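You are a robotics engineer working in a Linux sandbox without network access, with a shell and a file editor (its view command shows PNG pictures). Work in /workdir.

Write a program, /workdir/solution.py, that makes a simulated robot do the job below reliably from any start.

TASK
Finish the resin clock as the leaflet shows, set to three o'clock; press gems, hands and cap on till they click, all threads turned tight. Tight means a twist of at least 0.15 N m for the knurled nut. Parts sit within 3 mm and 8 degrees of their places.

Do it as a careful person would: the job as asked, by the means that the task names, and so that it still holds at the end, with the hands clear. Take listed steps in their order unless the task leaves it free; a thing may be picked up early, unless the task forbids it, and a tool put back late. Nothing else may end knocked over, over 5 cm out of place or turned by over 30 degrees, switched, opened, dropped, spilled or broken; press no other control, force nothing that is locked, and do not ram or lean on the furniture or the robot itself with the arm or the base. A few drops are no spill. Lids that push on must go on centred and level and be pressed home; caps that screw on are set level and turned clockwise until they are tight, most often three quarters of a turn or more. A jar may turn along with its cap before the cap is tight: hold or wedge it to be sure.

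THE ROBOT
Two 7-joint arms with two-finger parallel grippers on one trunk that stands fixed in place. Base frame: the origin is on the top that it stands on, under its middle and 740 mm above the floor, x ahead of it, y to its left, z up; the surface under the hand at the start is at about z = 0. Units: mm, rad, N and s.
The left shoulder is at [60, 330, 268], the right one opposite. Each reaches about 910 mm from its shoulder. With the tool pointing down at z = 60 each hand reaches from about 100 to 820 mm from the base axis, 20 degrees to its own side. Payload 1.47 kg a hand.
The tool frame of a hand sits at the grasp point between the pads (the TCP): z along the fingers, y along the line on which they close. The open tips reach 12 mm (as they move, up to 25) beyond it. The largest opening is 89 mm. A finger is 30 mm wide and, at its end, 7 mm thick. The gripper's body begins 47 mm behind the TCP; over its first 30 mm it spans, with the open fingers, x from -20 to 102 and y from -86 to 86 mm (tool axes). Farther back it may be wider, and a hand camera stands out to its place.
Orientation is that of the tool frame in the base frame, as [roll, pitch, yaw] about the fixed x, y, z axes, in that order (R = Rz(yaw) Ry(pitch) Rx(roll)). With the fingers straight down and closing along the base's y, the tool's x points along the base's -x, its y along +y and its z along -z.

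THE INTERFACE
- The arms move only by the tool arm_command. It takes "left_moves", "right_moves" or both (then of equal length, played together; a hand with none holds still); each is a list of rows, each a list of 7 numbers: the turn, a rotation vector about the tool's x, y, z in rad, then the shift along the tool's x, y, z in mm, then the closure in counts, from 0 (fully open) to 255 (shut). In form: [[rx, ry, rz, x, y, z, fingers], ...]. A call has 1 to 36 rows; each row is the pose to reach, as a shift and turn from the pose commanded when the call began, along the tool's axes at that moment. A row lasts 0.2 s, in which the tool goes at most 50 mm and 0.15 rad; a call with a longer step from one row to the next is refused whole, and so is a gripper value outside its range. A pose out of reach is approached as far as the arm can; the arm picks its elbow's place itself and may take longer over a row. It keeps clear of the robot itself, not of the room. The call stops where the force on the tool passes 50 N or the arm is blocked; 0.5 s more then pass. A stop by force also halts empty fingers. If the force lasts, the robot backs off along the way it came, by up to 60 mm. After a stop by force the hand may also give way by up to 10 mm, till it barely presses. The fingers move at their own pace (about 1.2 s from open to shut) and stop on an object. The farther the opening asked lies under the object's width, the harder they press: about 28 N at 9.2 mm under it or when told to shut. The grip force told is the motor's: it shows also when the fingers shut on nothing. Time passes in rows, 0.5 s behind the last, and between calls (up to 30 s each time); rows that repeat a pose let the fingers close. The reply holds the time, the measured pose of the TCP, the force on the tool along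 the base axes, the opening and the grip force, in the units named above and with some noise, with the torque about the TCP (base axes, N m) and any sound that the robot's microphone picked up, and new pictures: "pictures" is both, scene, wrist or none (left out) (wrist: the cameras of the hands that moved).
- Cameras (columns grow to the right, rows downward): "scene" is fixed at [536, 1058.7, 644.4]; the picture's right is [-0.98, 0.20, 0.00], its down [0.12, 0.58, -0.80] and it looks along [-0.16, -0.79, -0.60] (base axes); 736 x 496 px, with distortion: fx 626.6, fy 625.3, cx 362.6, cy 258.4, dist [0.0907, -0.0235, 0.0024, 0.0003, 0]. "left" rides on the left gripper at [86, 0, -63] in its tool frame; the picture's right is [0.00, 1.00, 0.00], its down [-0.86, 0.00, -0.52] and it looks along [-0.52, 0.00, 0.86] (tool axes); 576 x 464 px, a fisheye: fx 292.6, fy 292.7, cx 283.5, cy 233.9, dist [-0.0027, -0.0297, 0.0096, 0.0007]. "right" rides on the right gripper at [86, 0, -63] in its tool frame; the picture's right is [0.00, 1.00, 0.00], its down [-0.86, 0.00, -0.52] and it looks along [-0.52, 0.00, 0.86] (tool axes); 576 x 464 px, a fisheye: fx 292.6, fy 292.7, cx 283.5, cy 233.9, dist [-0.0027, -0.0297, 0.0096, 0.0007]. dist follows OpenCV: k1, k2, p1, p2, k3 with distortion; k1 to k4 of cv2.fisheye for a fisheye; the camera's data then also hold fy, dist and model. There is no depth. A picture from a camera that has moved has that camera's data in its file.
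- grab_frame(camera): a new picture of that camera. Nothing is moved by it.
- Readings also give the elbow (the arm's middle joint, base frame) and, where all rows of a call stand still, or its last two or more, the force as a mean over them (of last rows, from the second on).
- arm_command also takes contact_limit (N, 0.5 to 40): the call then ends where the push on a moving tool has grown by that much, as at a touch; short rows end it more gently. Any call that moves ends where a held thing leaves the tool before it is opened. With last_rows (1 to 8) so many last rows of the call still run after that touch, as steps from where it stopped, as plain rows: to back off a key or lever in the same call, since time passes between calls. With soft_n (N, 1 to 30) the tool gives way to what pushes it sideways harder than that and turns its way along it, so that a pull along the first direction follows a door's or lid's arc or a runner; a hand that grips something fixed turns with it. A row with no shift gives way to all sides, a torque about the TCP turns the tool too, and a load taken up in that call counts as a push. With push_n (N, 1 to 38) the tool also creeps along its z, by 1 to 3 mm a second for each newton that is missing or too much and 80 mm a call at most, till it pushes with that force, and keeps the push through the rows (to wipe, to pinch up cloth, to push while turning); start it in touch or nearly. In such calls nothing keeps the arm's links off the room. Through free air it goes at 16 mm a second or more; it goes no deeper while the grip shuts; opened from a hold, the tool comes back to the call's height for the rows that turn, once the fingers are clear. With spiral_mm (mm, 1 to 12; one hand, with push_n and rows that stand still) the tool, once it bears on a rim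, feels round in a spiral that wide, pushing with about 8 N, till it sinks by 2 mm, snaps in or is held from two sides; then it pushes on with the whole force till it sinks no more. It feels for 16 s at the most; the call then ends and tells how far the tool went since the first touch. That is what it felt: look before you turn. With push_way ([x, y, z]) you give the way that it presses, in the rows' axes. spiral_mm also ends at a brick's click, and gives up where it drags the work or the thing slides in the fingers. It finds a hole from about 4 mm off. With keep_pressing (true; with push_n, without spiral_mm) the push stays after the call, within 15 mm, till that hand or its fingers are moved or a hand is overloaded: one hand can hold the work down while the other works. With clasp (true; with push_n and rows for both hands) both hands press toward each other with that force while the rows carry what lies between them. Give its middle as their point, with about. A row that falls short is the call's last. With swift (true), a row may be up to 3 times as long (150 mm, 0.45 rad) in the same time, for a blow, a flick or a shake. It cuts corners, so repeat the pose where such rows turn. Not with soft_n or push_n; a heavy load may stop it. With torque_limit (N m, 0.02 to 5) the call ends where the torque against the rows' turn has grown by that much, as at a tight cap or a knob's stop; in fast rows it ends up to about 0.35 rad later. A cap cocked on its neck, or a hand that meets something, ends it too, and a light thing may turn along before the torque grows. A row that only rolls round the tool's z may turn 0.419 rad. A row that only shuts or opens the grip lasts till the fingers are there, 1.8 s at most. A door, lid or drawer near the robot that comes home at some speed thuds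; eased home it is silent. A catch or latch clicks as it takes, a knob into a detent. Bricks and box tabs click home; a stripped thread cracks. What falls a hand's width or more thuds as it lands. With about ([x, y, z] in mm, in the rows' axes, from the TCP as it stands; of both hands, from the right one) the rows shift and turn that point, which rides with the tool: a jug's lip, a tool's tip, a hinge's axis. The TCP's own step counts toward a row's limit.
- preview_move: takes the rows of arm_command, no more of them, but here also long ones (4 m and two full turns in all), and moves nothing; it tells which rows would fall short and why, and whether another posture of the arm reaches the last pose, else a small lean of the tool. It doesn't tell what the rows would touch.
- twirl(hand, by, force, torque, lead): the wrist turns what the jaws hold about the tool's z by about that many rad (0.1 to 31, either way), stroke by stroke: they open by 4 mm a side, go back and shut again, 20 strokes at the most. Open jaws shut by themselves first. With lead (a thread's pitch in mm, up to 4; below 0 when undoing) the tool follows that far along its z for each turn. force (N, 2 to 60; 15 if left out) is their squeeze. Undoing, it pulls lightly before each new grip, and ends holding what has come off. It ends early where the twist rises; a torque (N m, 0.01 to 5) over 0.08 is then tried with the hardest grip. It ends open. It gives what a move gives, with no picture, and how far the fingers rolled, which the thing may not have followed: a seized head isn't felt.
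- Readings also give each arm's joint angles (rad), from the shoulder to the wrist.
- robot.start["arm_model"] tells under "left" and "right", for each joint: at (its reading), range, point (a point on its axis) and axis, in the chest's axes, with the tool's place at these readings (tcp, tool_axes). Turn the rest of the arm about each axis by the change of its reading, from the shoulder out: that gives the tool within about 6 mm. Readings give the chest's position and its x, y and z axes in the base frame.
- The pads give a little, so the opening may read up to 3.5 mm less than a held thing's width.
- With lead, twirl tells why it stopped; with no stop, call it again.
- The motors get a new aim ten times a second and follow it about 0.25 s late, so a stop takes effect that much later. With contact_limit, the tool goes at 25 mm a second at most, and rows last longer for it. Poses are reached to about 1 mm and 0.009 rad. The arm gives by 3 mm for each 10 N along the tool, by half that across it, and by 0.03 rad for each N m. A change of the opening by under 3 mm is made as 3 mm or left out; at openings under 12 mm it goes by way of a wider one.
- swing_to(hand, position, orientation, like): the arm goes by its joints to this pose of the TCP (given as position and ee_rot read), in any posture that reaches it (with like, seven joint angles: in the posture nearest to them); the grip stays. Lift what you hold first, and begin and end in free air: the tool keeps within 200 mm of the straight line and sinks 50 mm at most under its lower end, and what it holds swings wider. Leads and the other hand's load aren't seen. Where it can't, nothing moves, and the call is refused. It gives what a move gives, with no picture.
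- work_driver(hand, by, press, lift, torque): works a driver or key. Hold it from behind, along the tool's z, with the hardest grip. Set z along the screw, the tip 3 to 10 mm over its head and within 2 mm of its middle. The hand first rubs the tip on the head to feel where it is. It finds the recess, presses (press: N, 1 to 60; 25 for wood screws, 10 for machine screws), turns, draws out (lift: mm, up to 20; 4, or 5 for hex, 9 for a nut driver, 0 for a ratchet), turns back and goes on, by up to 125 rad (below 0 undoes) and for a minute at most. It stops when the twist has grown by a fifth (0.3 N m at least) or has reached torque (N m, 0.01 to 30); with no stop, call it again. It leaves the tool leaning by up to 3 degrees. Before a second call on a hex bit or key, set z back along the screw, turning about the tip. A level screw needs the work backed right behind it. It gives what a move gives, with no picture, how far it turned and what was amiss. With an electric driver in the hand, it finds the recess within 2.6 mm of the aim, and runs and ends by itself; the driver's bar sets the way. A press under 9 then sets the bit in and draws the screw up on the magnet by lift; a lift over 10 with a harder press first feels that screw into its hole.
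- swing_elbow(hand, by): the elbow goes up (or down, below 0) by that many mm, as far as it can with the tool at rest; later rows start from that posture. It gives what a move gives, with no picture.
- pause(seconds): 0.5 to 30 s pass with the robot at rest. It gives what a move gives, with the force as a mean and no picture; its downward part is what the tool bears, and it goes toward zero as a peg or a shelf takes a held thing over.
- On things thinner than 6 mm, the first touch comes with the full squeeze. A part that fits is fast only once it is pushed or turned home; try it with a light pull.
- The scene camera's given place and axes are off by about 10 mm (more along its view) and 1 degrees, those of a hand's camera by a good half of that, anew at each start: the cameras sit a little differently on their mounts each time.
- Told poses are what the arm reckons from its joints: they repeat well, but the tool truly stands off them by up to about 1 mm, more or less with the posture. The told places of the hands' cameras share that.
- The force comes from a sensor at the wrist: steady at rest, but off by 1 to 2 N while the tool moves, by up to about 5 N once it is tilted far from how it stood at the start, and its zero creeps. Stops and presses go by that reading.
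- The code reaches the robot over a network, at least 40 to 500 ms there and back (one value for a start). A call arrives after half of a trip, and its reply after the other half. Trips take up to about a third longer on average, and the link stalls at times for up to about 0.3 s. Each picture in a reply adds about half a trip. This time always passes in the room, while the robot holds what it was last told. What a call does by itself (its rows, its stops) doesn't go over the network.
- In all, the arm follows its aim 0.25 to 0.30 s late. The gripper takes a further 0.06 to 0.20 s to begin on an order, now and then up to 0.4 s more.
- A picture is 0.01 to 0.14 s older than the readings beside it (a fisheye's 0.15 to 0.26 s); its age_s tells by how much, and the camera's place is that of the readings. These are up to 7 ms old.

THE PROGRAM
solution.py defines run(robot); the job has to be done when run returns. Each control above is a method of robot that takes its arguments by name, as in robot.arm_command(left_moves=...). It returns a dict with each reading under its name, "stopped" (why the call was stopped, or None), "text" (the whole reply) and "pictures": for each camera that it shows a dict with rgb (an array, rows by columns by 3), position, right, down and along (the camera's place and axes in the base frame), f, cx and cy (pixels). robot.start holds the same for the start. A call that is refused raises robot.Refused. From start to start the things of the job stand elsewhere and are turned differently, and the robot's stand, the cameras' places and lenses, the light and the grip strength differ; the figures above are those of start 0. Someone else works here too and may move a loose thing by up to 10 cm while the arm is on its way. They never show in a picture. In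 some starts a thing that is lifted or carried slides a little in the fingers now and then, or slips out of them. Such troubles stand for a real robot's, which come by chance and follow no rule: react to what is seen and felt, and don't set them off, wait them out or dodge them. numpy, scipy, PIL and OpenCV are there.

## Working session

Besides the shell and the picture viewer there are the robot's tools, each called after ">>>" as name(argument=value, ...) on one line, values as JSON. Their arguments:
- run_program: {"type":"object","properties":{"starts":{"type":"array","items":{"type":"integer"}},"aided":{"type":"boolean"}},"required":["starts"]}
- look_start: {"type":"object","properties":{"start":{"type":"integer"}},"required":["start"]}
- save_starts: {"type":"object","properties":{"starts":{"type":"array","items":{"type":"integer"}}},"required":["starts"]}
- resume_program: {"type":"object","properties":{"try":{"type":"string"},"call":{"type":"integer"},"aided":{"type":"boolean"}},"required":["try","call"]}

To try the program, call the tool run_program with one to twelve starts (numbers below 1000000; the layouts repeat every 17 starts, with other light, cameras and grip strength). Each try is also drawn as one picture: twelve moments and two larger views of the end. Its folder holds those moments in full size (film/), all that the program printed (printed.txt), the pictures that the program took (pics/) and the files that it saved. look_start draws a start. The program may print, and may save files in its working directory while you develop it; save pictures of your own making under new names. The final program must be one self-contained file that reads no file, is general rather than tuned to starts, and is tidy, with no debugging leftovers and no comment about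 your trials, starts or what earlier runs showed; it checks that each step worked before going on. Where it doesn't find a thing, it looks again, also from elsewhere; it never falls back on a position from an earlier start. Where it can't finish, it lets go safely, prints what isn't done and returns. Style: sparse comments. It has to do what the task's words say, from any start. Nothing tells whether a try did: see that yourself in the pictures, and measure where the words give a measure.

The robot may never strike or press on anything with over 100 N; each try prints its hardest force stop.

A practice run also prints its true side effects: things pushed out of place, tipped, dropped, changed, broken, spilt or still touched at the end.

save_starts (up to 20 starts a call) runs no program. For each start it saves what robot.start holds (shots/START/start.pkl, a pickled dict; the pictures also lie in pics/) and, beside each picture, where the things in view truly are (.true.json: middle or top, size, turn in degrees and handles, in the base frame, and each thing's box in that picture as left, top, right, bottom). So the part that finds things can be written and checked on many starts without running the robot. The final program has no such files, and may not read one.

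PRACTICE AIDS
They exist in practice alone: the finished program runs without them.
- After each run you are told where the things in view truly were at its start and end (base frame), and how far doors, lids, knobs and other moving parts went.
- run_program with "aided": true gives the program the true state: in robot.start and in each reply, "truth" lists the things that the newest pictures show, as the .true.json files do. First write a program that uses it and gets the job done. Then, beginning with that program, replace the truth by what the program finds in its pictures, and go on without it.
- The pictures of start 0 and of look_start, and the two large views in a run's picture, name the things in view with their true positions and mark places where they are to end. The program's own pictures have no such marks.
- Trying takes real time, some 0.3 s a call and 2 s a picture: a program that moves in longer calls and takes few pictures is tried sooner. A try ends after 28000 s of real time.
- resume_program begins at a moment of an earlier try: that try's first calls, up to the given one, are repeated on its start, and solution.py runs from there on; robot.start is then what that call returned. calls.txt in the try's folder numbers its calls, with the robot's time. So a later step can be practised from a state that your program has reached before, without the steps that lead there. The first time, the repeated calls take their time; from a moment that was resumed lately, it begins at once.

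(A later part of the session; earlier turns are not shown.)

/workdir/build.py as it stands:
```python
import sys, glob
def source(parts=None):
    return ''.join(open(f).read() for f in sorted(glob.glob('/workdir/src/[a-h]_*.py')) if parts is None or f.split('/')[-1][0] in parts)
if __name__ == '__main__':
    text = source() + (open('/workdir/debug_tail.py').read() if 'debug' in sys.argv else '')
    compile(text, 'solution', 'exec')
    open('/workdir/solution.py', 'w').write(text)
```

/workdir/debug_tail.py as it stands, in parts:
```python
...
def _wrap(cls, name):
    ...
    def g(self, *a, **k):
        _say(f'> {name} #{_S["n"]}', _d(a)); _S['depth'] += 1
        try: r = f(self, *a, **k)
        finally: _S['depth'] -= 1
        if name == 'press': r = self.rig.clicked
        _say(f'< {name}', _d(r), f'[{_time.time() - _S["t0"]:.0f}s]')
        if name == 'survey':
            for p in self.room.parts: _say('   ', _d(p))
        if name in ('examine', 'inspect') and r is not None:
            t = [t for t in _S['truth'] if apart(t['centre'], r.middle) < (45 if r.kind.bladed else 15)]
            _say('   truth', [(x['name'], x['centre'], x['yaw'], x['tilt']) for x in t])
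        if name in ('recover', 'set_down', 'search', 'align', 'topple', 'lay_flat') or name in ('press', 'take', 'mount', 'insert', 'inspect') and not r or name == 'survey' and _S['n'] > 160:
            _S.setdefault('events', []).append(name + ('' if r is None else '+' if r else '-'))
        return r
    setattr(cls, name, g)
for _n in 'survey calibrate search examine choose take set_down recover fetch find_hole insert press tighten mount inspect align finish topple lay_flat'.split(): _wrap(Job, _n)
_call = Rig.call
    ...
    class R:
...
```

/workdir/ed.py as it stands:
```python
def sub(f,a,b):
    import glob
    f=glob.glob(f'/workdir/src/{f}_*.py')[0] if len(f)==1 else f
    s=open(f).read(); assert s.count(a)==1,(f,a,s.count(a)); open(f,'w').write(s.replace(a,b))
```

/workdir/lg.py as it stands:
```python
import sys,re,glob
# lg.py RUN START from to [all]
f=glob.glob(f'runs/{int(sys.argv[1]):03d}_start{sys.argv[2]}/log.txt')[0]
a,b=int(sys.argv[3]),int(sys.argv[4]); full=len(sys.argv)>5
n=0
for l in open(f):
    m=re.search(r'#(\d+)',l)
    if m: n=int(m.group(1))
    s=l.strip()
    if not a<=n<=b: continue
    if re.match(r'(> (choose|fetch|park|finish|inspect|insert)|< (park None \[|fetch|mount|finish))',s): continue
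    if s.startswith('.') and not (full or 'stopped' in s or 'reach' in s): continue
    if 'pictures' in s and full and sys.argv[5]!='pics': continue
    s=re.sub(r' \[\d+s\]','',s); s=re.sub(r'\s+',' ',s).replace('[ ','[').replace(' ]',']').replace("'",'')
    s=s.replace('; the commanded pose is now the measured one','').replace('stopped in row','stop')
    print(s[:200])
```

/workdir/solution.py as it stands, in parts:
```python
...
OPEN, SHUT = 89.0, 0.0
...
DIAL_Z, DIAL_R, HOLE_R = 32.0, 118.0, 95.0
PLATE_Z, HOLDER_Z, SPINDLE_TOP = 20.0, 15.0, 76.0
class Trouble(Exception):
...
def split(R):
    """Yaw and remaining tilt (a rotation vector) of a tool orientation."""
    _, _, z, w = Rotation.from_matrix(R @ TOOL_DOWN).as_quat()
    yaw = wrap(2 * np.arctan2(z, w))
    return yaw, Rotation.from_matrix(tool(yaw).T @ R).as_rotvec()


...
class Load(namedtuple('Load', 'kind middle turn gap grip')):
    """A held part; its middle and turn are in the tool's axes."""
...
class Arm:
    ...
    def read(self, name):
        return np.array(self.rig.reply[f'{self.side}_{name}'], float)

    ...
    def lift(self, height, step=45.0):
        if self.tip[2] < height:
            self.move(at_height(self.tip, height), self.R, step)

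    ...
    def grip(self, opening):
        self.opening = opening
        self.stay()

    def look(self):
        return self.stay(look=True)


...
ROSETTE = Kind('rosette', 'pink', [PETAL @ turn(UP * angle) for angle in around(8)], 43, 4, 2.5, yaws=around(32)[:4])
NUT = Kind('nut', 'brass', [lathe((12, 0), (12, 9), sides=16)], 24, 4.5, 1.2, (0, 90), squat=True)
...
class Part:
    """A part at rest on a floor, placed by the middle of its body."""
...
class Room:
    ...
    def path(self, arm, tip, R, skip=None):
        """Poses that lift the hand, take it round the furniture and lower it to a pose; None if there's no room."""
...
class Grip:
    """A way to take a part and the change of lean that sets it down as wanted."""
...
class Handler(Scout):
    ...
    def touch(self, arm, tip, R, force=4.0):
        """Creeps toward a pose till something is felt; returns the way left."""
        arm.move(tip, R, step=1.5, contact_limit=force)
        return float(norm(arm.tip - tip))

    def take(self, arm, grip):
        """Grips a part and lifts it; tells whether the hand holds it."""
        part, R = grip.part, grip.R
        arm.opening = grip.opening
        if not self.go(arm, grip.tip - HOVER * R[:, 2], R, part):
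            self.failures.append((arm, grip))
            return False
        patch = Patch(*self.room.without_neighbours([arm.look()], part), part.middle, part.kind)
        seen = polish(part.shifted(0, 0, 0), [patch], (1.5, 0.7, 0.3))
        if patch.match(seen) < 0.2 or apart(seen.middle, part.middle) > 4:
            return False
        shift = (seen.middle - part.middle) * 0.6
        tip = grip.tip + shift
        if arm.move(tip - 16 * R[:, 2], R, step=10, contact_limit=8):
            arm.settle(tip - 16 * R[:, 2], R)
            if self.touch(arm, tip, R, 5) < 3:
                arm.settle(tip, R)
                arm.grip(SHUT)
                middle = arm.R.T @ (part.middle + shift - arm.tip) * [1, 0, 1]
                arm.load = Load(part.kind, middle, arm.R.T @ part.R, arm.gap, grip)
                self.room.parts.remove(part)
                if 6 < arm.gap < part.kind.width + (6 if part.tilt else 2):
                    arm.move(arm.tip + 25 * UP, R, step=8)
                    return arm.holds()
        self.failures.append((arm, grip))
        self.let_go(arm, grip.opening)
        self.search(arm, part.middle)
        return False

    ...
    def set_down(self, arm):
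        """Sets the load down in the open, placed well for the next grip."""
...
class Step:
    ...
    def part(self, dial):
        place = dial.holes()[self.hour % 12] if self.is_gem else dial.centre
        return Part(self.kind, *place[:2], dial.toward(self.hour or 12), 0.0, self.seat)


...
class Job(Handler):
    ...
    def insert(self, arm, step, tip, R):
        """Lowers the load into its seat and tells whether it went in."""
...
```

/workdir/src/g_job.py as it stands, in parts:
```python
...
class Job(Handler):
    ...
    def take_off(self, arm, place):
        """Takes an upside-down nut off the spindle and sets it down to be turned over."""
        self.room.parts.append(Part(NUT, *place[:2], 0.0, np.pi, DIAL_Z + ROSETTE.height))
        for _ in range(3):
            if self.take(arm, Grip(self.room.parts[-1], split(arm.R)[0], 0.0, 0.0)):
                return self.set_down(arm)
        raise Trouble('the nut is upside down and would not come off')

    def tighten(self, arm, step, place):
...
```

```bash
cd /workdir; cat > /tmp/e6.py <<'EOF'
import sys; sys.path.insert(0,'/workdir')
from ed import sub
sub('g', """        self.room.parts.append(Part(NUT, *place[:2], 0.0, np.pi, DIAL_Z + ROSETTE.height))
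        for _ in range(3):
            if self.take(arm, Grip(self.room.parts[-1], split(arm.R)[0], 0.0, 0.0)):
                return self.set_down(arm)
        raise Trouble('the nut is upside down and would not come off')
""", """        grip = Grip(Part(NUT, *place[:2], 0.0, np.pi, DIAL_Z + ROSETTE.height), split(arm.R)[0], 0.0, 0.0)
        arm.grip(grip.opening)
        self.touch(arm, grip.tip, grip.R)
        arm.seize(grip, grip.part.middle)
        arm.lift(SPINDLE_TOP + 15, step=5)
        return self.set_down(arm)
""")
sub('f', """                arm.grip(SHUT)
                middle = arm.R.T @ (part.middle + shift - arm.tip) * [1, 0, 1]
                arm.load = Load(part.kind, middle, arm.R.T @ part.R, arm.gap, grip)
""", """                arm.seize(grip, part.middle + shift)
""")
sub('a', """    def look(self):""", """    def seize(self, grip, middle):
        self.grip(SHUT)
        self.load = Load(grip.part.kind, self.R.T @ (middle - self.tip) * [1, 0, 1], self.R.T @ grip.part.R, self.gap, grip)

    def look(self):""")
sub('/workdir/debug_tail.py', "align finish topple lay_flat'.split()", "align finish topple lay_flat upside_down take_off'.split()")
sub('/workdir/debug_tail.py', "'topple', 'lay_flat') or", "'topple', 'lay_flat', 'take_off') or")
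EOF
python3 /tmp/e6.py; python3 build.py debug; cat exp_flip.py >> solution.py; python3 -c "import ast;ast.parse(open('solution.py').read())"
```

```text
(no output)
```

>>> run_program(starts=[15,7,4,9], aided=true)

```text
start 15: the program ran to its end; ended at 1093 s after 475 calls; force stops 0; side effects: none; picture: runs/040_start15/film.png
truly, at the start (base frame, mm): pink rosette middle [140.0, -152.0, 4.0], turned -44.0 degrees; red gem middle [516.0, 78.0, 11.0], turned 143.0 degrees; red gem middle [676.0, 274.0, 11.0], turned 92.0 degrees; black gem middle [360.0, 335.0, 11.0], turned 16.0 degrees; orange gem middle [542.0, 187.0, 11.0], turned -165.0 degrees; orange gem middle [196.0, 250.0, 11.0], turned 54.0 degrees; black gem middle [595.0, 195.0, 11.0], turned -51.0 degrees; green gem middle [292.0, 361.0, 11.0], turned -42.0 degrees; green gem middle [758.0, 330.0, 11.0], turned 175.0 degrees; black gem middle [720.0, 223.0, 11.0], turned 1.0 degrees; purple gem middle [613.0, 428.0, 11.0], turned -1.0 degrees; purple gem middle [643.0, 318.0, 11.0], turned 6.0 degrees; black gem middle [242.0, 403.0, 11.0], turned 136.0 degrees; knurled nut middle [239.0, -89.0, 5.0], turned 97.0 degrees; hour hand middle [173.0, -69.0, 5.0], turned -101.0 degrees; minute hand middle [92.0, 100.0, 5.0], turned 5.0 degrees
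truly, at the end (base frame, mm): pink rosette middle [346.0, 120.0, 36.0], turned 0.0 degrees; red gem middle [516.0, 78.0, 11.0], turned 143.0 degrees; red gem middle [676.0, 274.0, 11.0], turned 92.0 degrees; black gem middle [360.0, 335.0, 11.0], turned 16.0 degrees; orange gem middle [542.0, 187.0, 11.0], turned -165.0 degrees; orange gem middle [196.0, 250.0, 11.0], turned 54.0 degrees; black gem middle [595.0, 195.0, 11.0], turned -51.0 degrees; green gem middle [292.0, 361.0, 11.0], turned -42.0 degrees; green gem middle [758.0, 330.0, 11.0], turned 175.0 degrees; black gem middle [720.0, 223.0, 11.0], turned 1.0 degrees; purple gem middle [613.0, 428.0, 11.0], turned -1.0 degrees; purple gem middle [643.0, 318.0, 11.0], turned 6.0 degrees; black gem middle [242.0, 403.0, 11.0], turned 136.0 degrees; knurled nut middle [346.0, 120.0, 44.0], turned -144.0 degrees; hour hand middle [173.0, -69.0, 5.0], turned -101.0 degrees; minute hand middle [92.0, 100.0, 5.0], turned 5.0 degrees
flipped after 4 [179, 0]
mounted at 1
events search recover set_down unwind search recover unwind search recover search take- search recover set_down take_off mount unwind set_down unwind set_down unwind calls 398 888s

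start 7: the program ran to its end; ended at 1108 s after 545 calls; force stops 0; side effects: none; picture: runs/040_start7/film.png
truly, at the start (base frame, mm): pink rosette middle [318.0, 366.0, 4.0], turned -157.0 degrees; red gem middle [360.0, 343.0, 11.0], turned -5.0 degrees; red gem middle [681.0, 268.0, 11.0], turned 131.0 degrees; black gem middle [388.0, 393.0, 11.0], turned 69.0 degrees; orange gem middle [603.0, 471.0, 17.0], turned 87.0 degrees; orange gem middle [731.0, 282.0, 11.0], turned 127.0 degrees; black gem middle [629.0, 262.0, 11.0], turned 64.0 degrees; green gem middle [331.0, 461.0, 11.0], turned 110.0 degrees; green gem middle [574.0, 244.0, 11.0], turned -80.0 degrees; black gem middle [763.0, 401.0, 11.0], turned 134.0 degrees; purple gem middle [693.0, 347.0, 11.0], turned -16.0 degrees; purple gem middle [591.0, 149.0, 11.0], turned -161.0 degrees; black gem middle [773.0, 343.0, 11.0], turned -90.0 degrees; knurled nut middle [192.0, -61.0, 5.0], turned 129.0 degrees; hour hand middle [291.0, 57.0, 5.0], turned -71.0 degrees; minute hand middle [112.0, 166.0, 5.0], turned 163.0 degrees
truly, at the end (base frame, mm): pink rosette middle [418.0, 191.0, 36.0], turned -137.0 degrees; red gem middle [360.0, 343.0, 11.0], turned -5.0 degrees; red gem middle [681.0, 268.0, 11.0], turned 131.0 degrees; black gem middle [388.0, 393.0, 11.0], turned 69.0 degrees; orange gem middle [603.0, 471.0, 17.0], turned 87.0 degrees; orange gem middle [731.0, 282.0, 11.0], turned 127.0 degrees; black gem middle [629.0, 262.0, 11.0], turned 64.0 degrees; green gem middle [331.0, 461.0, 11.0], turned 110.0 degrees; green gem middle [574.0, 244.0, 11.0], turned -80.0 degrees; black gem middle [763.0, 401.0, 11.0], turned 134.0 degrees; purple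 gem middle [693.0, 347.0, 11.0], turned -16.0 degrees; purple gem middle [591.0, 149.0, 11.0], turned -161.0 degrees; black gem middle [773.0, 343.0, 11.0], turned -90.0 degrees; knurled nut middle [417.0, 191.0, 44.0], turned 11.0 degrees; hour hand middle [291.0, 57.0, 5.0], turned -71.0 degrees; minute hand middle [112.0, 166.0, 5.0], turned 163.0 degrees
flipped after 3 [179, 0]
mounted at 2
events unwind search recover search recover set_down search recover set_down set_down take_off mount unwind set_down unwind search recover set_down set_down take_off mount unwind set_down unwind set_down unwind calls 445 906s

start 4: the program ran to its end; ended at 470 s after 221 calls; force stops 0; side effects: clock nut is still touched; picture: runs/040_start4/film.png
truly, at the start (base frame, mm): pink rosette middle [557.0, -257.0, 4.0], turned 118.0 degrees; red gem middle [84.0, -31.0, 11.0], turned -152.0 degrees; red gem middle [257.0, 90.0, 11.0], turned -46.0 degrees; black gem middle [453.0, 7.0, 11.0], turned -26.0 degrees; orange gem middle [133.0, 160.0, 11.0], turned 79.0 degrees; orange gem middle [299.0, -10.0, 9.0], turned 45.0 degrees; black gem middle [280.0, 126.0, 11.0], turned 99.0 degrees; green gem middle [138.0, -109.0, 11.0], turned -140.0 degrees; green gem middle [95.0, 203.0, 11.0], turned -127.0 degrees; black gem middle [238.0, -258.0, 11.0], turned -140.0 degrees; purple gem middle [59.0, -78.0, 11.0], turned -143.0 degrees; purple gem middle [41.0, 134.0, 11.0], turned 32.0 degrees; black gem middle [336.0, 57.0, 11.0], turned 1.0 degrees; knurled nut middle [549.0, -336.0, 5.0], turned 21.0 degrees; hour hand middle [644.0, -261.0, 5.0], turned 134.0 degrees; minute hand middle [569.0, -161.0, 5.0], turned -45.0 degrees
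truly, at the end (base frame, mm): pink rosette middle [376.0, -148.0, 36.0], turned -89.0 degrees; red gem middle [84.0, -31.0, 11.0], turned -152.0 degrees; red gem middle [257.0, 90.0, 11.0], turned -46.0 degrees; black gem middle [453.0, 7.0, 11.0], turned -26.0 degrees; orange gem middle [133.0, 160.0, 11.0], turned 79.0 degrees; orange gem middle [299.0, -10.0, 9.0], turned 45.0 degrees; black gem middle [280.0, 126.0, 11.0], turned 99.0 degrees; green gem middle [138.0, -109.0, 11.0], turned -140.0 degrees; green gem middle [95.0, 203.0, 11.0], turned -127.0 degrees; black gem middle [238.0, -258.0, 11.0], turned -140.0 degrees; purple gem middle [59.0, -78.0, 11.0], turned -143.0 degrees; purple gem middle [41.0, 134.0, 11.0], turned 32.0 degrees; black gem middle [336.0, 57.0, 11.0], turned 1.0 degrees; knurled nut middle [379.0, -144.0, 241.0], turned -56.0 degrees; hour hand middle [644.0, -261.0, 5.0], turned 134.0 degrees; minute hand middle [569.0, -161.0, 5.0], turned -45.0 degrees
flipped after 1 [180, 0]
Traceback (most recent call last):
  File "solution.py", line 1603, in run
    try: _run(robot)
         ~~~~^^^^^^^
  File "solution.py", line 1664, in _run
    arm = _until(job, step)
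  File "solution.py", line 1642, in _until
    arm = job.fetch(step, part, attempt)
  File "solution.py", line 1567, in g
    try: r = f(self, *a, **k)
             ~^^^^^^^^^^^^^^^
  File "solution.py", line 1329, in fetch
    return arm if grip.seats else self.set_down(arm)
                                  ~~~~~~~~~~~~~^^^^^
  File "solution.py", line 1567, in g
    try: r = f(self, *a, **k)
             ~^^^^^^^^^^^^^^^
  File "solution.py", line 1233, in set_down
    raise Trouble(f'no place to set the {kind.name} down')
<run_path>.Trouble: no place to set the nut down

events search recover set_down take_off mount unwind calls 175 409s

start 9: the program ran to its end; ended at 1140 s after 618 calls; force stops 0; side effects: clock nut on the floor; picture: runs/040_start9/film.png
truly, at the start (base frame, mm): pink rosette middle [541.0, -586.0, 4.0], turned -74.0 degrees; red gem middle [67.0, 76.0, 11.0], turned 45.0 degrees; red gem middle [297.0, 28.0, 11.0], turned 40.0 degrees; black gem middle [351.0, 5.0, 11.0], turned -42.0 degrees; orange gem middle [189.0, -271.0, 11.0], turned 35.0 degrees; orange gem middle [203.0, 101.0, 11.0], turned -45.0 degrees; black gem middle [168.0, -194.0, 11.0], turned 121.0 degrees; green gem middle [405.0, -43.0, 11.0], turned 170.0 degrees; green gem middle [264.0, 133.0, 11.0], turned -64.0 degrees; black gem middle [112.0, -135.0, 11.0], turned -139.0 degrees; purple gem middle [164.0, -301.0, 11.0], turned -179.0 degrees; purple gem middle [269.0, -121.0, 11.0], turned -79.0 degrees; black gem middle [335.0, -37.0, 11.0], turned 145.0 degrees; knurled nut middle [577.0, -443.0, 5.0], turned 134.0 degrees; hour hand middle [302.0, -539.0, 5.0], turned 76.0 degrees; minute hand middle [566.0, -317.0, 5.0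], turned 109.0 degrees
truly, at the end (base frame, mm): pink rosette middle [374.0, -219.0, 36.0], turned 89.0 degrees; red gem middle [67.0, 76.0, 11.0], turned 45.0 degrees; red gem middle [297.0, 28.0, 11.0], turned 40.0 degrees; black gem middle [351.0, 5.0, 11.0], turned -42.0 degrees; orange gem middle [189.0, -271.0, 11.0], turned 35.0 degrees; orange gem middle [203.0, 101.0, 11.0], turned -45.0 degrees; black gem middle [168.0, -194.0, 11.0], turned 121.0 degrees; green gem middle [405.0, -43.0, 11.0], turned 170.0 degrees; green gem middle [264.0, 133.0, 11.0], turned -64.0 degrees; black gem middle [112.0, -135.0, 11.0], turned -139.0 degrees; purple gem middle [164.0, -301.0, 11.0], turned -179.0 degrees; purple gem middle [269.0, -121.0, 11.0], turned -79.0 degrees; black gem middle [335.0, -37.0, 11.0], turned 145.0 degrees; hour hand middle [302.0, -539.0, 5.0], turned 76.0 degrees; minute hand middle [566.0, -317.0, 5.0], turned 109.0 degrees; spindle cap middle [590.0, -377.0, 7.0], turned 145.0 degrees
Traceback (most recent call last):
  File "solution.py", line 1603, in run
    try: _run(robot)
         ~~~~^^^^^^^
  File "solution.py", line 1651, in _run
    arm = _until(job, step)
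  File "solution.py", line 1641, in _until
    part = job.candidate(step.kind, tried); tried.append(part.middle)
  File "solution.py", line 1300, in candidate
    raise Trouble(f'the {kind.name} was not found')
<run_path>.Trouble: the nut was not found

events search recover take- take- set_down search recover take- take- set_down search recover set_down search recover search recover take- take- set_down search recover survey unwind survey calls 500 913s
```

```bash
cd /workdir; python3 lg.py 40 4 150 180 all | cut -c1-230 | tail -42; echo =====; python3 lg.py 40 9 120 200 | cut -c1-200 | head -40
```

```text
. #154 414 r {contact_limit: 2.5} [443.9 -639.4 3.2] F [-0.1 -0.2 0.2] g 23.6 TOUCH
. #155 416 r [444. -639.4 3.2] F [-0.1 -0.3 -0.2] g 37.3
. #156 417 r [443.5 -639.4 32.9] F [0. -0.2 -0.3] g 37.3
< set_down None
< take_off None
. #157 421 r [426.9 -638.7 56.7] F [0. -0.4 -0.3] g 88.7
> examine #158 r <nut [444. -638.7 4.5] yaw 157 tilt 180 fl 0 m 1.00 s 0 mg 0>
. #159 426 r [437.7 -654.6 110.6] F [-0.1 -0.3 -0.5] g 88.7
. #160 428 r [438.1 -653.1 56.8] F [-0.2 -0.7 -0.2] g 88.7
< examine <nut [444.5 -639. 4.5] yaw 180 tilt 180 fl 0 m 0.77 s 608 mg 0>
truth [(knurled nut, [445.0, -640.0, 5.0], -124.0, 180)]
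< choose <grip nut yaw 135 lean 1.05 swing -1.57 depth 1.2 tip [449.5 -644. 14.3] open 36>
> take #161 r <grip nut yaw 135 lean 1.05 swing -1.57 depth 1.2 tip [449.5 -644. 14.3] open 36>
. #162 433 r [427.7 -631.9 110.4] F [-0.7 0.3 -0.3] g 35.6
. #163 437 r [415.2 -609.3 41.4] F [-0.1 -0.1 -0.3] g 35.6 q [-0.6 0.1 0. 2.7 -2.9 0.8 3.1] e102
. #165 441 r {contact_limit: 8} [439.2 -635.3 22.] F [-0.2 -0.4 -0.4] g 35.6 q [-0.7 0.3 0.1 2.6 -2.9 0.8 3.1] e91
. #166 443 r [440.5 -634.9 22.1] F [-0.3 -0.4 -0.3] g 35.6 q [-0.7 0.3 0.1 2.6 -3. 0.8 3.1] e97
. #167 444 r [439. -633.8 21.8] F [-0.3 -0.2 -0.5] g 35.6 q [-0.7 0.3 0.1 2.6 -2.9 0.8 3.1] e91
. #168 445 r [440.5 -634.1 22.1] F [-0.2 -0.4 -0.3] g 35.6 q [-0.7 0.3 0.1 2.6 -2.9 0.8 3.1] e92
. #169 446 r [439. -634.5 23.3] F [-0.1 -0.3 -0.4] g 35.6 q [-0.7 0.3 0.1 2.6 -2.9 0.8 3.1] e91
. #170 450 r {contact_limit: 5} [450.1 -644. 13.6] F [-0.2 -0.5 -0.3] g 35.6 q [-0.7 0.3 0.1 2.6 -3. 0.8 3.1] e93
. #171 452 r [450.1 -643.8 13.5] F [-0.3 -0.4 -0.3] g 22.3 q [-0.7 0.3 0.1 2.6 -3. 0.8 3.1] e93
. #172 453 r [449.8 -644.1 39.2] F [-0.3 -0.4 -0.7] g 22.3 q [-0.7 0.2 0.1 2.6 -2.9 0.7 3.] e96
< take True
> set_down #172 r
. #173 457 r [415.7 -364.6 182.1] F [0.1 -0.7 -1.1] g 22.0 q [-1. -0.4 0.6 2.4 -2.6 -0.7 2.6] e173
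. #174 459 r swing_elbow {by: 200} [416. -364.4 182.1] F [-0.3 -0.6 -0.6] g 22.0 q [-0.7 -0.3 0.5 2.4 -2.8 -0.6 2.8] e159
. #175 462 r [388.7 -140.2 240.2] F [-0.2 -0.6 -0.6] g 22.0 q [-1.6 -0.6 1.6 1.8 -2.5 -1.4 2.7] e223
! no reach [486.9 -573.3 8.6] 11: joint 1, 6 at its end (1 is at the shoulder); short by 37.0 mm and 0.087 rad; another posture of the arm
! no reach [448.6 -646.6 8.6] 13: joint 1, 6 at its end (1 is at the shoulder); short by 21.0 mm and 0.052 rad; another posture of the arm
! no reach [451.9 -643.3 8.6] 11: joint 1, 6 at its end (1 is at the shoulder); short by 14.0 mm and 0.035 rad; another posture of the arm
! no reach [523.1 -498.7 8.6] 9: joint 1, 6 at its end (1 is at the shoulder); short by 6.0 mm and 0.017 rad; another posture of the arm re
! no reach [558.1 -323.7 8.6] 7: joint 6, 7 at its end (1 is at the shoulder); short by 13.0 mm and 0.035 rad; another posture of the arm r
! no reach [556.9 -538.3 8.6] 10: joint 1, 6 at its end (1 is at the shoulder); short by 38.0 mm and 0.087 rad; another posture of the arm
! no reach [556.9 -284.2 8.6] 6: joint 6 at its end (1 is at the shoulder); short by 6.0 mm and 0.017 rad; another posture of the arm reach
! no reach [483.6 -681.6 8.6] 12: joint 1, 6 at its end (1 is at the shoulder); short by 20.0 mm and 0.052 rad; another posture of the arm
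! no reach [558.1 -568.7 8.6] 10: joint 1, 6 at its end (1 is at the shoulder); short by 31.0 mm and 0.052 rad; another posture of the arm
! no reach [553.6 -576.6 8.6] 12: joint 1, 6, 7 at its end (1 is at the shoulder); short by 20.0 mm and 0.07 rad; another posture of the ar
! no reach [453.1 -533.7 8.6] 11: joint 1, 6 at its end (1 is at the shoulder); short by 31.0 mm and 0.052 rad; another posture of the arm
! no reach [413.6 -611.6 8.6] 14: joint 1, 6 at its end (1 is at the shoulder); short by 17.0 mm and 0.052 rad; another posture of the arm
! no reach [486.9 -643.3 8.6] 11: joint 1, 6 at its end (1 is at the shoulder); short by 36.0 mm and 0.07 rad; another posture of the arm r
! no reach [521.9 -503.3 8.6] 11: joint 1, 6 at its end (1 is at the shoulder); short by 36.0 mm and 0.087 rad; another posture of the arm
=====
< take True
=== ROUND 0 [0, 0]
. #128 305 r [416.6 -682.9 109.5] F [0.4 0.6 0.7] g 44.8 e64 right hand out of reach, approached as far as the arm can: row 6 (row 6: the arm is stretched; short by 11.0 mm and 0.0 rad) heard: thud
> recover #128 r
> search #128 r [416.6 -682.9 109.5]
< search None
< recover None
> examine #135 r <nut [445.9 -585.8 12.] yaw 337 tilt 90 fl 0 m 0.66 s 281 mg 163>
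< examine <nut [446.8 -585.4 12.] yaw 335 tilt 90 fl 0 m 0.55 s 338 mg 252>
truth [(knurled nut, [446.0, -586.0, 11.0], -111.0, 90)]
< choose <grip nut yaw 155 lean -0.52 swing 1.07 depth 1.2 tip [447. -585.5 10.5] open 36>
> take #138 r <grip nut yaw 155 lean -0.52 swing 1.07 depth 1.2 tip [447. -585.5 10.5] open 36>
< take False
> examine #142 r <nut [446.8 -585.4 12.] yaw 335 tilt 90 fl 0 m 0.55 s 338 mg 252>
< examine <nut [445.4 -586.1 12.] yaw 341 tilt 90 fl 0 m 0.60 s 334 mg 173>
truth [(knurled nut, [446.0, -586.0, 11.0], -111.0, 90)]
< choose <grip nut yaw 161 lean -0.52 swing 1.07 depth 1.2 tip [446.4 -586.4 10.] open 36>
> take #145 r <grip nut yaw 161 lean -0.52 swing 1.07 depth 1.2 tip [446.4 -586.4 10.] open 36>
< take False
> examine #150 r <nut [445.4 -586.1 12.] yaw 341 tilt 90 fl 0 m 0.60 s 334 mg 173>
< examine <nut [446.7 -585.1 12.] yaw 336 tilt 90 fl 0 m 0.49 s 302 mg 251>
truth [(knurled nut, [446.0, -586.0, 11.0], -111.0, 90)]
< choose <grip nut yaw 156 lean -0.40 swing 1.07 depth 1.2 tip [448.8 -586. 9.7] open 36>
> take #153 r <grip nut yaw 156 lean -0.40 swing 1.07 depth 1.2 tip [448.8 -586. 9.7] open 36>
< take True
> set_down #160 r
< set_down None
> examine #171 r <nut [409.3 -674.2 9.7] yaw 330 tilt 29 fl 0 m 1.00 s 0 mg 0>
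< examine <nut [407.5 -673.1 4.5] yaw 0 tilt 0 fl 0 m 0.69 s 525 mg 605>
truth [(knurled nut, [407.0, -673.0, 5.0], -98.0, 0)]
< choose <grip nut yaw 210 lean 0.00 swing 0.00 depth 1.2 tip [407.5 -673.1 3.3] open 36>
> take #174 r <grip nut yaw 210 lean 0.00 swing 0.00 depth 1.2 tip [407.5 -673.1 3.3] open 36>
< take True
=== ROUND 1 [0, 0]
. #184 423 r [416. -681.8 109.2] F [0.2 0.6 0.3] g 23.5 right hand out of reach, approached as far as the arm can: row 5 (row 5: the arm is stretched; short by 20.0 mm and 0.0 rad)
. #186 426 r [416.2 -682. 109.7] F [0.3 0.7 0.5] g 23.5 right hand out of reach, approached as far as the arm can: row 2 (row 2: the arm is stretched; short by 20.0 mm and 0.0 rad)
> recover #188 r
> search #188 r [373.2 -639.6 109.7]
< search None
< recover None
```

```bash
cd /workdir; tail -8 runs/040_start4/calls.txt | cut -c1-200; grep -n "swing" runs/040_start4/calls.txt | tail -3 | cut -c1-300; grep -c unwind runs/03[0-9]*/printed.txt | head -3; python3 - <<'EOF'
import glob,re
for f in sorted(glob.glob('runs/0[34]*/log.txt')):
    try: u=open(f[:-7]+'printed.txt').read().count('unwind')
    except: continue
    s=open(f).read().count(' swing_to ')
    if u!=s: print(f,u,s)
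EOF
```

```text
213 466.0 s preview_move
214 466.5 s preview_move
215 466.9 s preview_move
216 467.5 s preview_move
217 468.0 s preview_move
218 468.6 s preview_move
219 469.2 s preview_move
220 469.6 s preview_move
29:29 62.3 s swing_elbow
118:118 267.2 s swing_elbow
205:205 459.1 s swing_elbow
runs/030_start1/printed.txt:0
runs/030_start11/printed.txt:1
runs/030_start12/printed.txt:0
runs/032_start23/log.txt 3 2
runs/032_start27/log.txt 2 1
runs/034_start31/log.txt 2 1
runs/034_start34/log.txt 3 2
runs/034_start39/log.txt 0 1
runs/036_start34/log.txt 4 3
runs/036_start38/log.txt 7 4
runs/036_start39/log.txt 3 2
runs/036_start40/log.txt 6 4
runs/036_start42/log.txt 10 7
runs/037_start1/log.txt 8 7
runs/039_start1/log.txt 4 2
runs/039_start7/log.txt 4 3
runs/040_start15/log.txt 5 4
runs/040_start4/log.txt 1 0
runs/040_start7/log.txt 6 4
```

```bash
cd /workdir; ls; wc -l src/*; cat build.py; ls runs | tail -20
```

```text
__pycache__
ba.py
build.py
cam.py
capv.py
capv2.py
capv3.py
capv4.py
capv5.py
collect.py
colours.pkl
data.py
debug_tail.py
dev.py
devrun.py
ed.py
exp.py
exp_align.py
exp_drop.py
exp_drop2.py
exp_flip.py
exp_hands.py
handcases.pkl
hands.py
lg.py
mont.py
near.py
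off.py
old_base.py
pics
runs
shots
slips.py
solution.py
src
src_v1
src_v2
src_v3
start0
t1.py
t10.py
t11.py
t2.py
t3.py
t4.py
t5.py
t6.py
t7.py
t8.py
t9.py
truth.pkl
v
x13.npy
  363 src/a_base.py
   94 src/b_dial.py
  229 src/c_parts.py
  220 src/d_room.py
  170 src/e_look.py
  184 src/f_hand.py
  285 src/g_job.py
 1545 total
import sys, glob
def source(parts=None):
    return ''.join(open(f).read() for f in sorted(glob.glob('/workdir/src/[a-h]_*.py')) if parts is None or f.split('/')[-1][0] in parts)
if __name__ == '__main__':
    text = source() + (open('/workdir/debug_tail.py').read() if 'debug' in sys.argv else '')
    compile(text, 'solution', 'exec')
    open('/workdir/solution.py', 'w').write(text)
036_start38
036_start39
036_start40
036_start41
036_start42
036_start43
037_start1
037_start15
037_start34
037_start42
038_start15
038_start42
039_start1
039_start15
039_start42
039_start7
040_start15
040_start4
040_start7
040_start9
```

```bash
cd /workdir; cat src/f_hand*
```

```text
class Grip:
    """A way to take a part and the change of lean that sets it down as wanted."""

    def __init__(self, part, yaw, lean, across, swing=0.0):
        self.part, self.lean, self.swing = part, lean, swing
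        self.R = tool(yaw, lean)
        rested = Part(part.kind, 0, 0, 0, part.tilt - abs(swing), 0)
        before, after = (height - across * np.sin(a) - 15 * abs(np.sin(a)) - 1.2
                         for height, a in ((part.middle[2] - part.floor, lean), (rested.middle[2], lean + swing)))
        self.depth = min(part.kind.depth, before / np.cos(lean))
        self.fall = max(self.depth * np.cos(lean + swing) - after, 0)
        self.tip = part.middle + self.R @ [-across, 0, self.depth]
        self.score = 5 * (self.depth - part.kind.depth) - 0.8 * abs(across) - 4 * self.fall * (2 if part.kind.height > 15 else 1)
        self.opening = part.kind.width + 10
        spare = before - self.depth * np.cos(lean)
        self.seats = part.tilt == 0 and (lean == 0 or part.kind in GEMS.values() and spare > 3.3)


def plain_grips(part):
    """Grips that keep a part as it lies."""
    for angle, lean, across in itertools.product(around(24), (0, 0.2, -0.2, 0.4, -0.4), (0, 4, -4, 8, -8)):
        if part.kind is ROSETTE:
            if across or abs(wrap(angle, np.pi / 4)) > 0.01:
                continue
            angle += np.pi / 8
        skew = abs(np.sin(angle)) * (part.kind.bladed or np.sin(part.tilt) > 0.01)
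        grip = Grip(part, part.yaw + angle, lean, across)
        grip.score -= 40 * abs(lean) + 12 * (lean != 0) + 8 * (part.tilt == 0 and not grip.seats)
        grip.score -= 30 * skew + 12 * (part.kind.bladed and np.cos(angle) > 0)
        if not (part.kind.bladed and skew > 0.75):
            yield grip


def turning_grips(part):
    """Leaning grips with which a part can be set down upright, or at least on its side or its point."""
    if part.tilt < 1.65:
        change = part.tilt - RIGHTS_ITSELF * part.kind.squat
    else:
        change = 1.74 if part.kind.bladed else part.tilt - np.pi / 2
    for yaw, way, across in itertools.product(part.yaw + around(16 if np.sin(part.tilt) < 0.01 else 1), (1, -1), range(-12, 13)):
        for steep in np.arange(0.3, 1.06, 0.125):
            lean = steep if way > 0 else steep - change
            if -0.7 < steep - change <= 0.2:
                grip = Grip(part, yaw + (way < 0) * np.pi, lean, across, -way * change)
                grip.score += 0.7 * abs(across)
                yield grip


class Handler(Scout):
    """Takes parts and sets them down."""

    def __init__(self, rig):
        super().__init__(rig)
        self.failures = []

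    def choose(self, arm, grips, variety=0):
        """The best of the grips that leaves room for the fingers and can be reached, or None."""
        grips = [grip for grip in grips if grip.depth > -1 and grip.fall < 9]
        if not grips:
            return None
        part, poses = grips[0].part, [(grip.tip, grip.R) for grip in grips]
        _, narrow, wide = np.minimum.accumulate([self.room.clearance(arm, poses, part.kind.width + play, part)[0]
                                                    for play in (0, 6, 12)])
        arm.opening = part.kind.width + 12
        fingers, rest = np.maximum(wide, narrow - 1.5), self.room.access(arm, poses, arm.opening, part)
        scores = np.minimum(fingers, 4) * 5 + np.minimum(rest, 20) + [grip.score for grip in grips]
        for grip in (grip for by, grip in self.failures if by is arm and apart(grip.tip, part.middle) < 25):
            scores -= [35 * (norm(R[:, 2] - grip.R[:, 2]) < 0.1) * (1 + (R[:, 0] @ grip.R[:, 0] > 0.9)) for _, R in poses]
        scores = np.where((fingers > -3) & (rest > 3), scores + variety * self.rig.chance.random(len(grips)), -np.inf)
        for i in self.room.ranked(arm, poses, scores, part, hovering(poses)):
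            grips[i].opening = part.kind.width + (12 if wide[i] > min(2, narrow[i] - 1.5) else 6)
            return grips[i]
        return None

    def touch(self, arm, tip, R, force=4.0):
        """Creeps toward a pose till something is felt; returns the way left."""
        arm.move(tip, R, step=1.5, contact_limit=force)
        return float(norm(arm.tip - tip))

    def take(self, arm, grip):
        """Grips a part and lifts it; tells whether the hand holds it."""
        part, R = grip.part, grip.R
        arm.opening = grip.opening
        if not self.go(arm, grip.tip - HOVER * R[:, 2], R, part):
            self.failures.append((arm, grip))
            return False
        patch = Patch(*self.room.without_neighbours([arm.look()], part), part.middle, part.kind)
        seen = polish(part.shifted(0, 0, 0), [patch], (1.5, 0.7, 0.3))
        if patch.match(seen) < 0.2 or apart(seen.middle, part.middle) > 4:
            return False
        shift = (seen.middle - part.middle) * 0.6
        tip = grip.tip + shift
        if arm.move(tip - 16 * R[:, 2], R, step=10, contact_limit=8):
            arm.settle(tip - 16 * R[:, 2], R)
            if self.touch(arm, tip, R, 5) < 3:
                arm.settle(tip, R)
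                arm.seize(grip, part.middle + shift)
                self.room.parts.remove(part)
                if 6 < arm.gap < part.kind.width + (6 if part.tilt else 2):
                    arm.move(arm.tip + 25 * UP, R, step=8)
                    return arm.holds()
        self.failures.append((arm, grip))
        self.let_go(arm, grip.opening)
        self.search(arm, part.middle)
        return False

    def let_go(self, arm, opening):
        arm.grip(opening)
        arm.load = None
        arm.move(arm.tip - 30 * arm.R[:, 2], arm.R, step=8)

    def free_places(self, arm, kind):
        """Places on the bare table with room around them, and how handy each is."""
        main = self.arms[0]
        points = plane(self.room.dial.centre, 560, 35.0, 10).reshape(-1, 3)
        room = self.room.distance(arm, points) - kind.length
        merit = np.minimum(room, 130) / 6 - sum(np.abs(apart(points, a.shoulder) - 490) for a in {arm, main}) / 12
        merit -= sum(np.maximum(330 - apart(points, shoulder), 0) for shoulder in SHOULDER.values()) / 8
        merit = np.where((room > 25) & self.room.on_table(points, 110) & (self.room.floor(points) == 0), merit, -np.inf)
        best = np.argsort(-merit)[:40]
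        return points[best], merit[best]

    def set_down(self, arm):
        """Sets the load down in the open, placed well for the next grip."""
        load, main = arm.load, self.arms[0]
        grip, kind = load.grip, load.kind
        parts, poses, scores = [], [], []
        for (place, merit), yaw in itertools.product(zip(*self.free_places(arm, kind)), around(12)):
            R = tool(yaw, grip.lean + grip.swing)
            axes = R @ load.turn
            tilt = grip.part.tilt - abs(grip.swing)
            parts.append(Part(kind, *place[:2], bearing(axes[:, 2] if np.sin(tilt) > 0.01 else axes[:, 0] * np.cos(tilt)), tilt, 0))
            poses.append((parts[-1].middle + grip.fall * UP - R @ load.middle, R))
            scores.append(merit - self.rig.chance.random())
        room = np.minimum(self.room.clearance(arm, poses, kind.width + 14)[0], self.room.access(arm, poses, kind.width + 14))
        if tilt > RIGHTS_ITSELF + 0.01 or kind.bladed:
            flat = kind.bladed and tilt < np.pi / 2
            nexts = [(part.lowered(0.0).middle + 25 * UP, tool(part.yaw + np.pi)) if flat else
                     (part.middle + 25 * UP, tool(part.yaw, 1.05)) for part in parts]
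            room = np.minimum(room, self.room.access(main, nexts, kind.width + 12) - 15)
            scores = np.array(scores) - [main.strain(tip, R) + 4 * abs(main.twist(tip, split(R)[0])) for tip, R in nexts]
        entries = [(tip + 20 * UP, R) for tip, R in poses]
        self.straighten(arm)
        for i in self.room.ranked(arm, poses, np.where(room > 0, scores + np.minimum(room, 20), -np.inf), None, entries):
            tip, R = poses[i]
            if self.go(arm, *entries[i]) and arm.holds():
                arm.settle(tip + 6 * UP, R)
                arm.move(tip - 4 * UP, R, step=0.7, contact_limit=2.5)
                self.room.parts.append(self.lay_flat(arm, parts[i]) if kind.bladed and grip.swing else parts[i])
                self.room.parts[-1].match = 1.0
                return self.let_go(arm, kind.width + 14)
            if not arm.holds():
                return self.recover(arm)
            self.straighten(arm)
        raise Trouble(f'no place to set the {kind.name} down')

    def lay_flat(self, arm, part):
        """Lowers the hub of a hand that stands on its point, so that it pivots in the fingers."""
        yaw, lean = split(arm.R)[0], arm.load.grip.lean + arm.load.grip.swing
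        arc = [(part.lowered(s * part.tilt), tool(yaw, s * lean)) for s in np.linspace(0.95, 0.05, 19)]
        arm.follow([(low.middle - R @ arm.load.middle, R) for low, R in arc], contact_limit=20)
        return part.lowered(0.0)

    def topple(self, arm, part, variety):
        """Tips a hand that stands on its edge over with the fingertips, top side up if there's room."""
        ways = [heading(part.yaw + angle) for angle in (0, 0, np.pi, np.pi)]
        poses = [(part.middle + 18 * way + 5 * UP, tool(part.yaw + side * np.pi / 2)) for way, side in zip(ways, (1, -1, 1, -1))]
        arm.opening = SHUT
        room = np.minimum(self.room.clearance(arm, poses, SHUT, part)[0], self.room.access(arm, poses, SHUT, part))
        scores = np.minimum(room, 10) - [0, 0, 12, 12] + 4 * variety * self.rig.chance.random(4)
        i = self.go_best(arm, hovering(poses), np.where(room > 0, scores, -np.inf))
        if i is not None:
            tip, R = poses[i]
            if self.touch(arm, tip, R) < 3:
                self.touch(arm, tip - 17 * ways[i], R)
            arm.move(arm.tip + 30 * UP, R)
        return i is not None

    def recover(self, arm):
        """Looks for a part that has left the fingers."""
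        arm.load = None
        self.search(arm, arm.tip)
```

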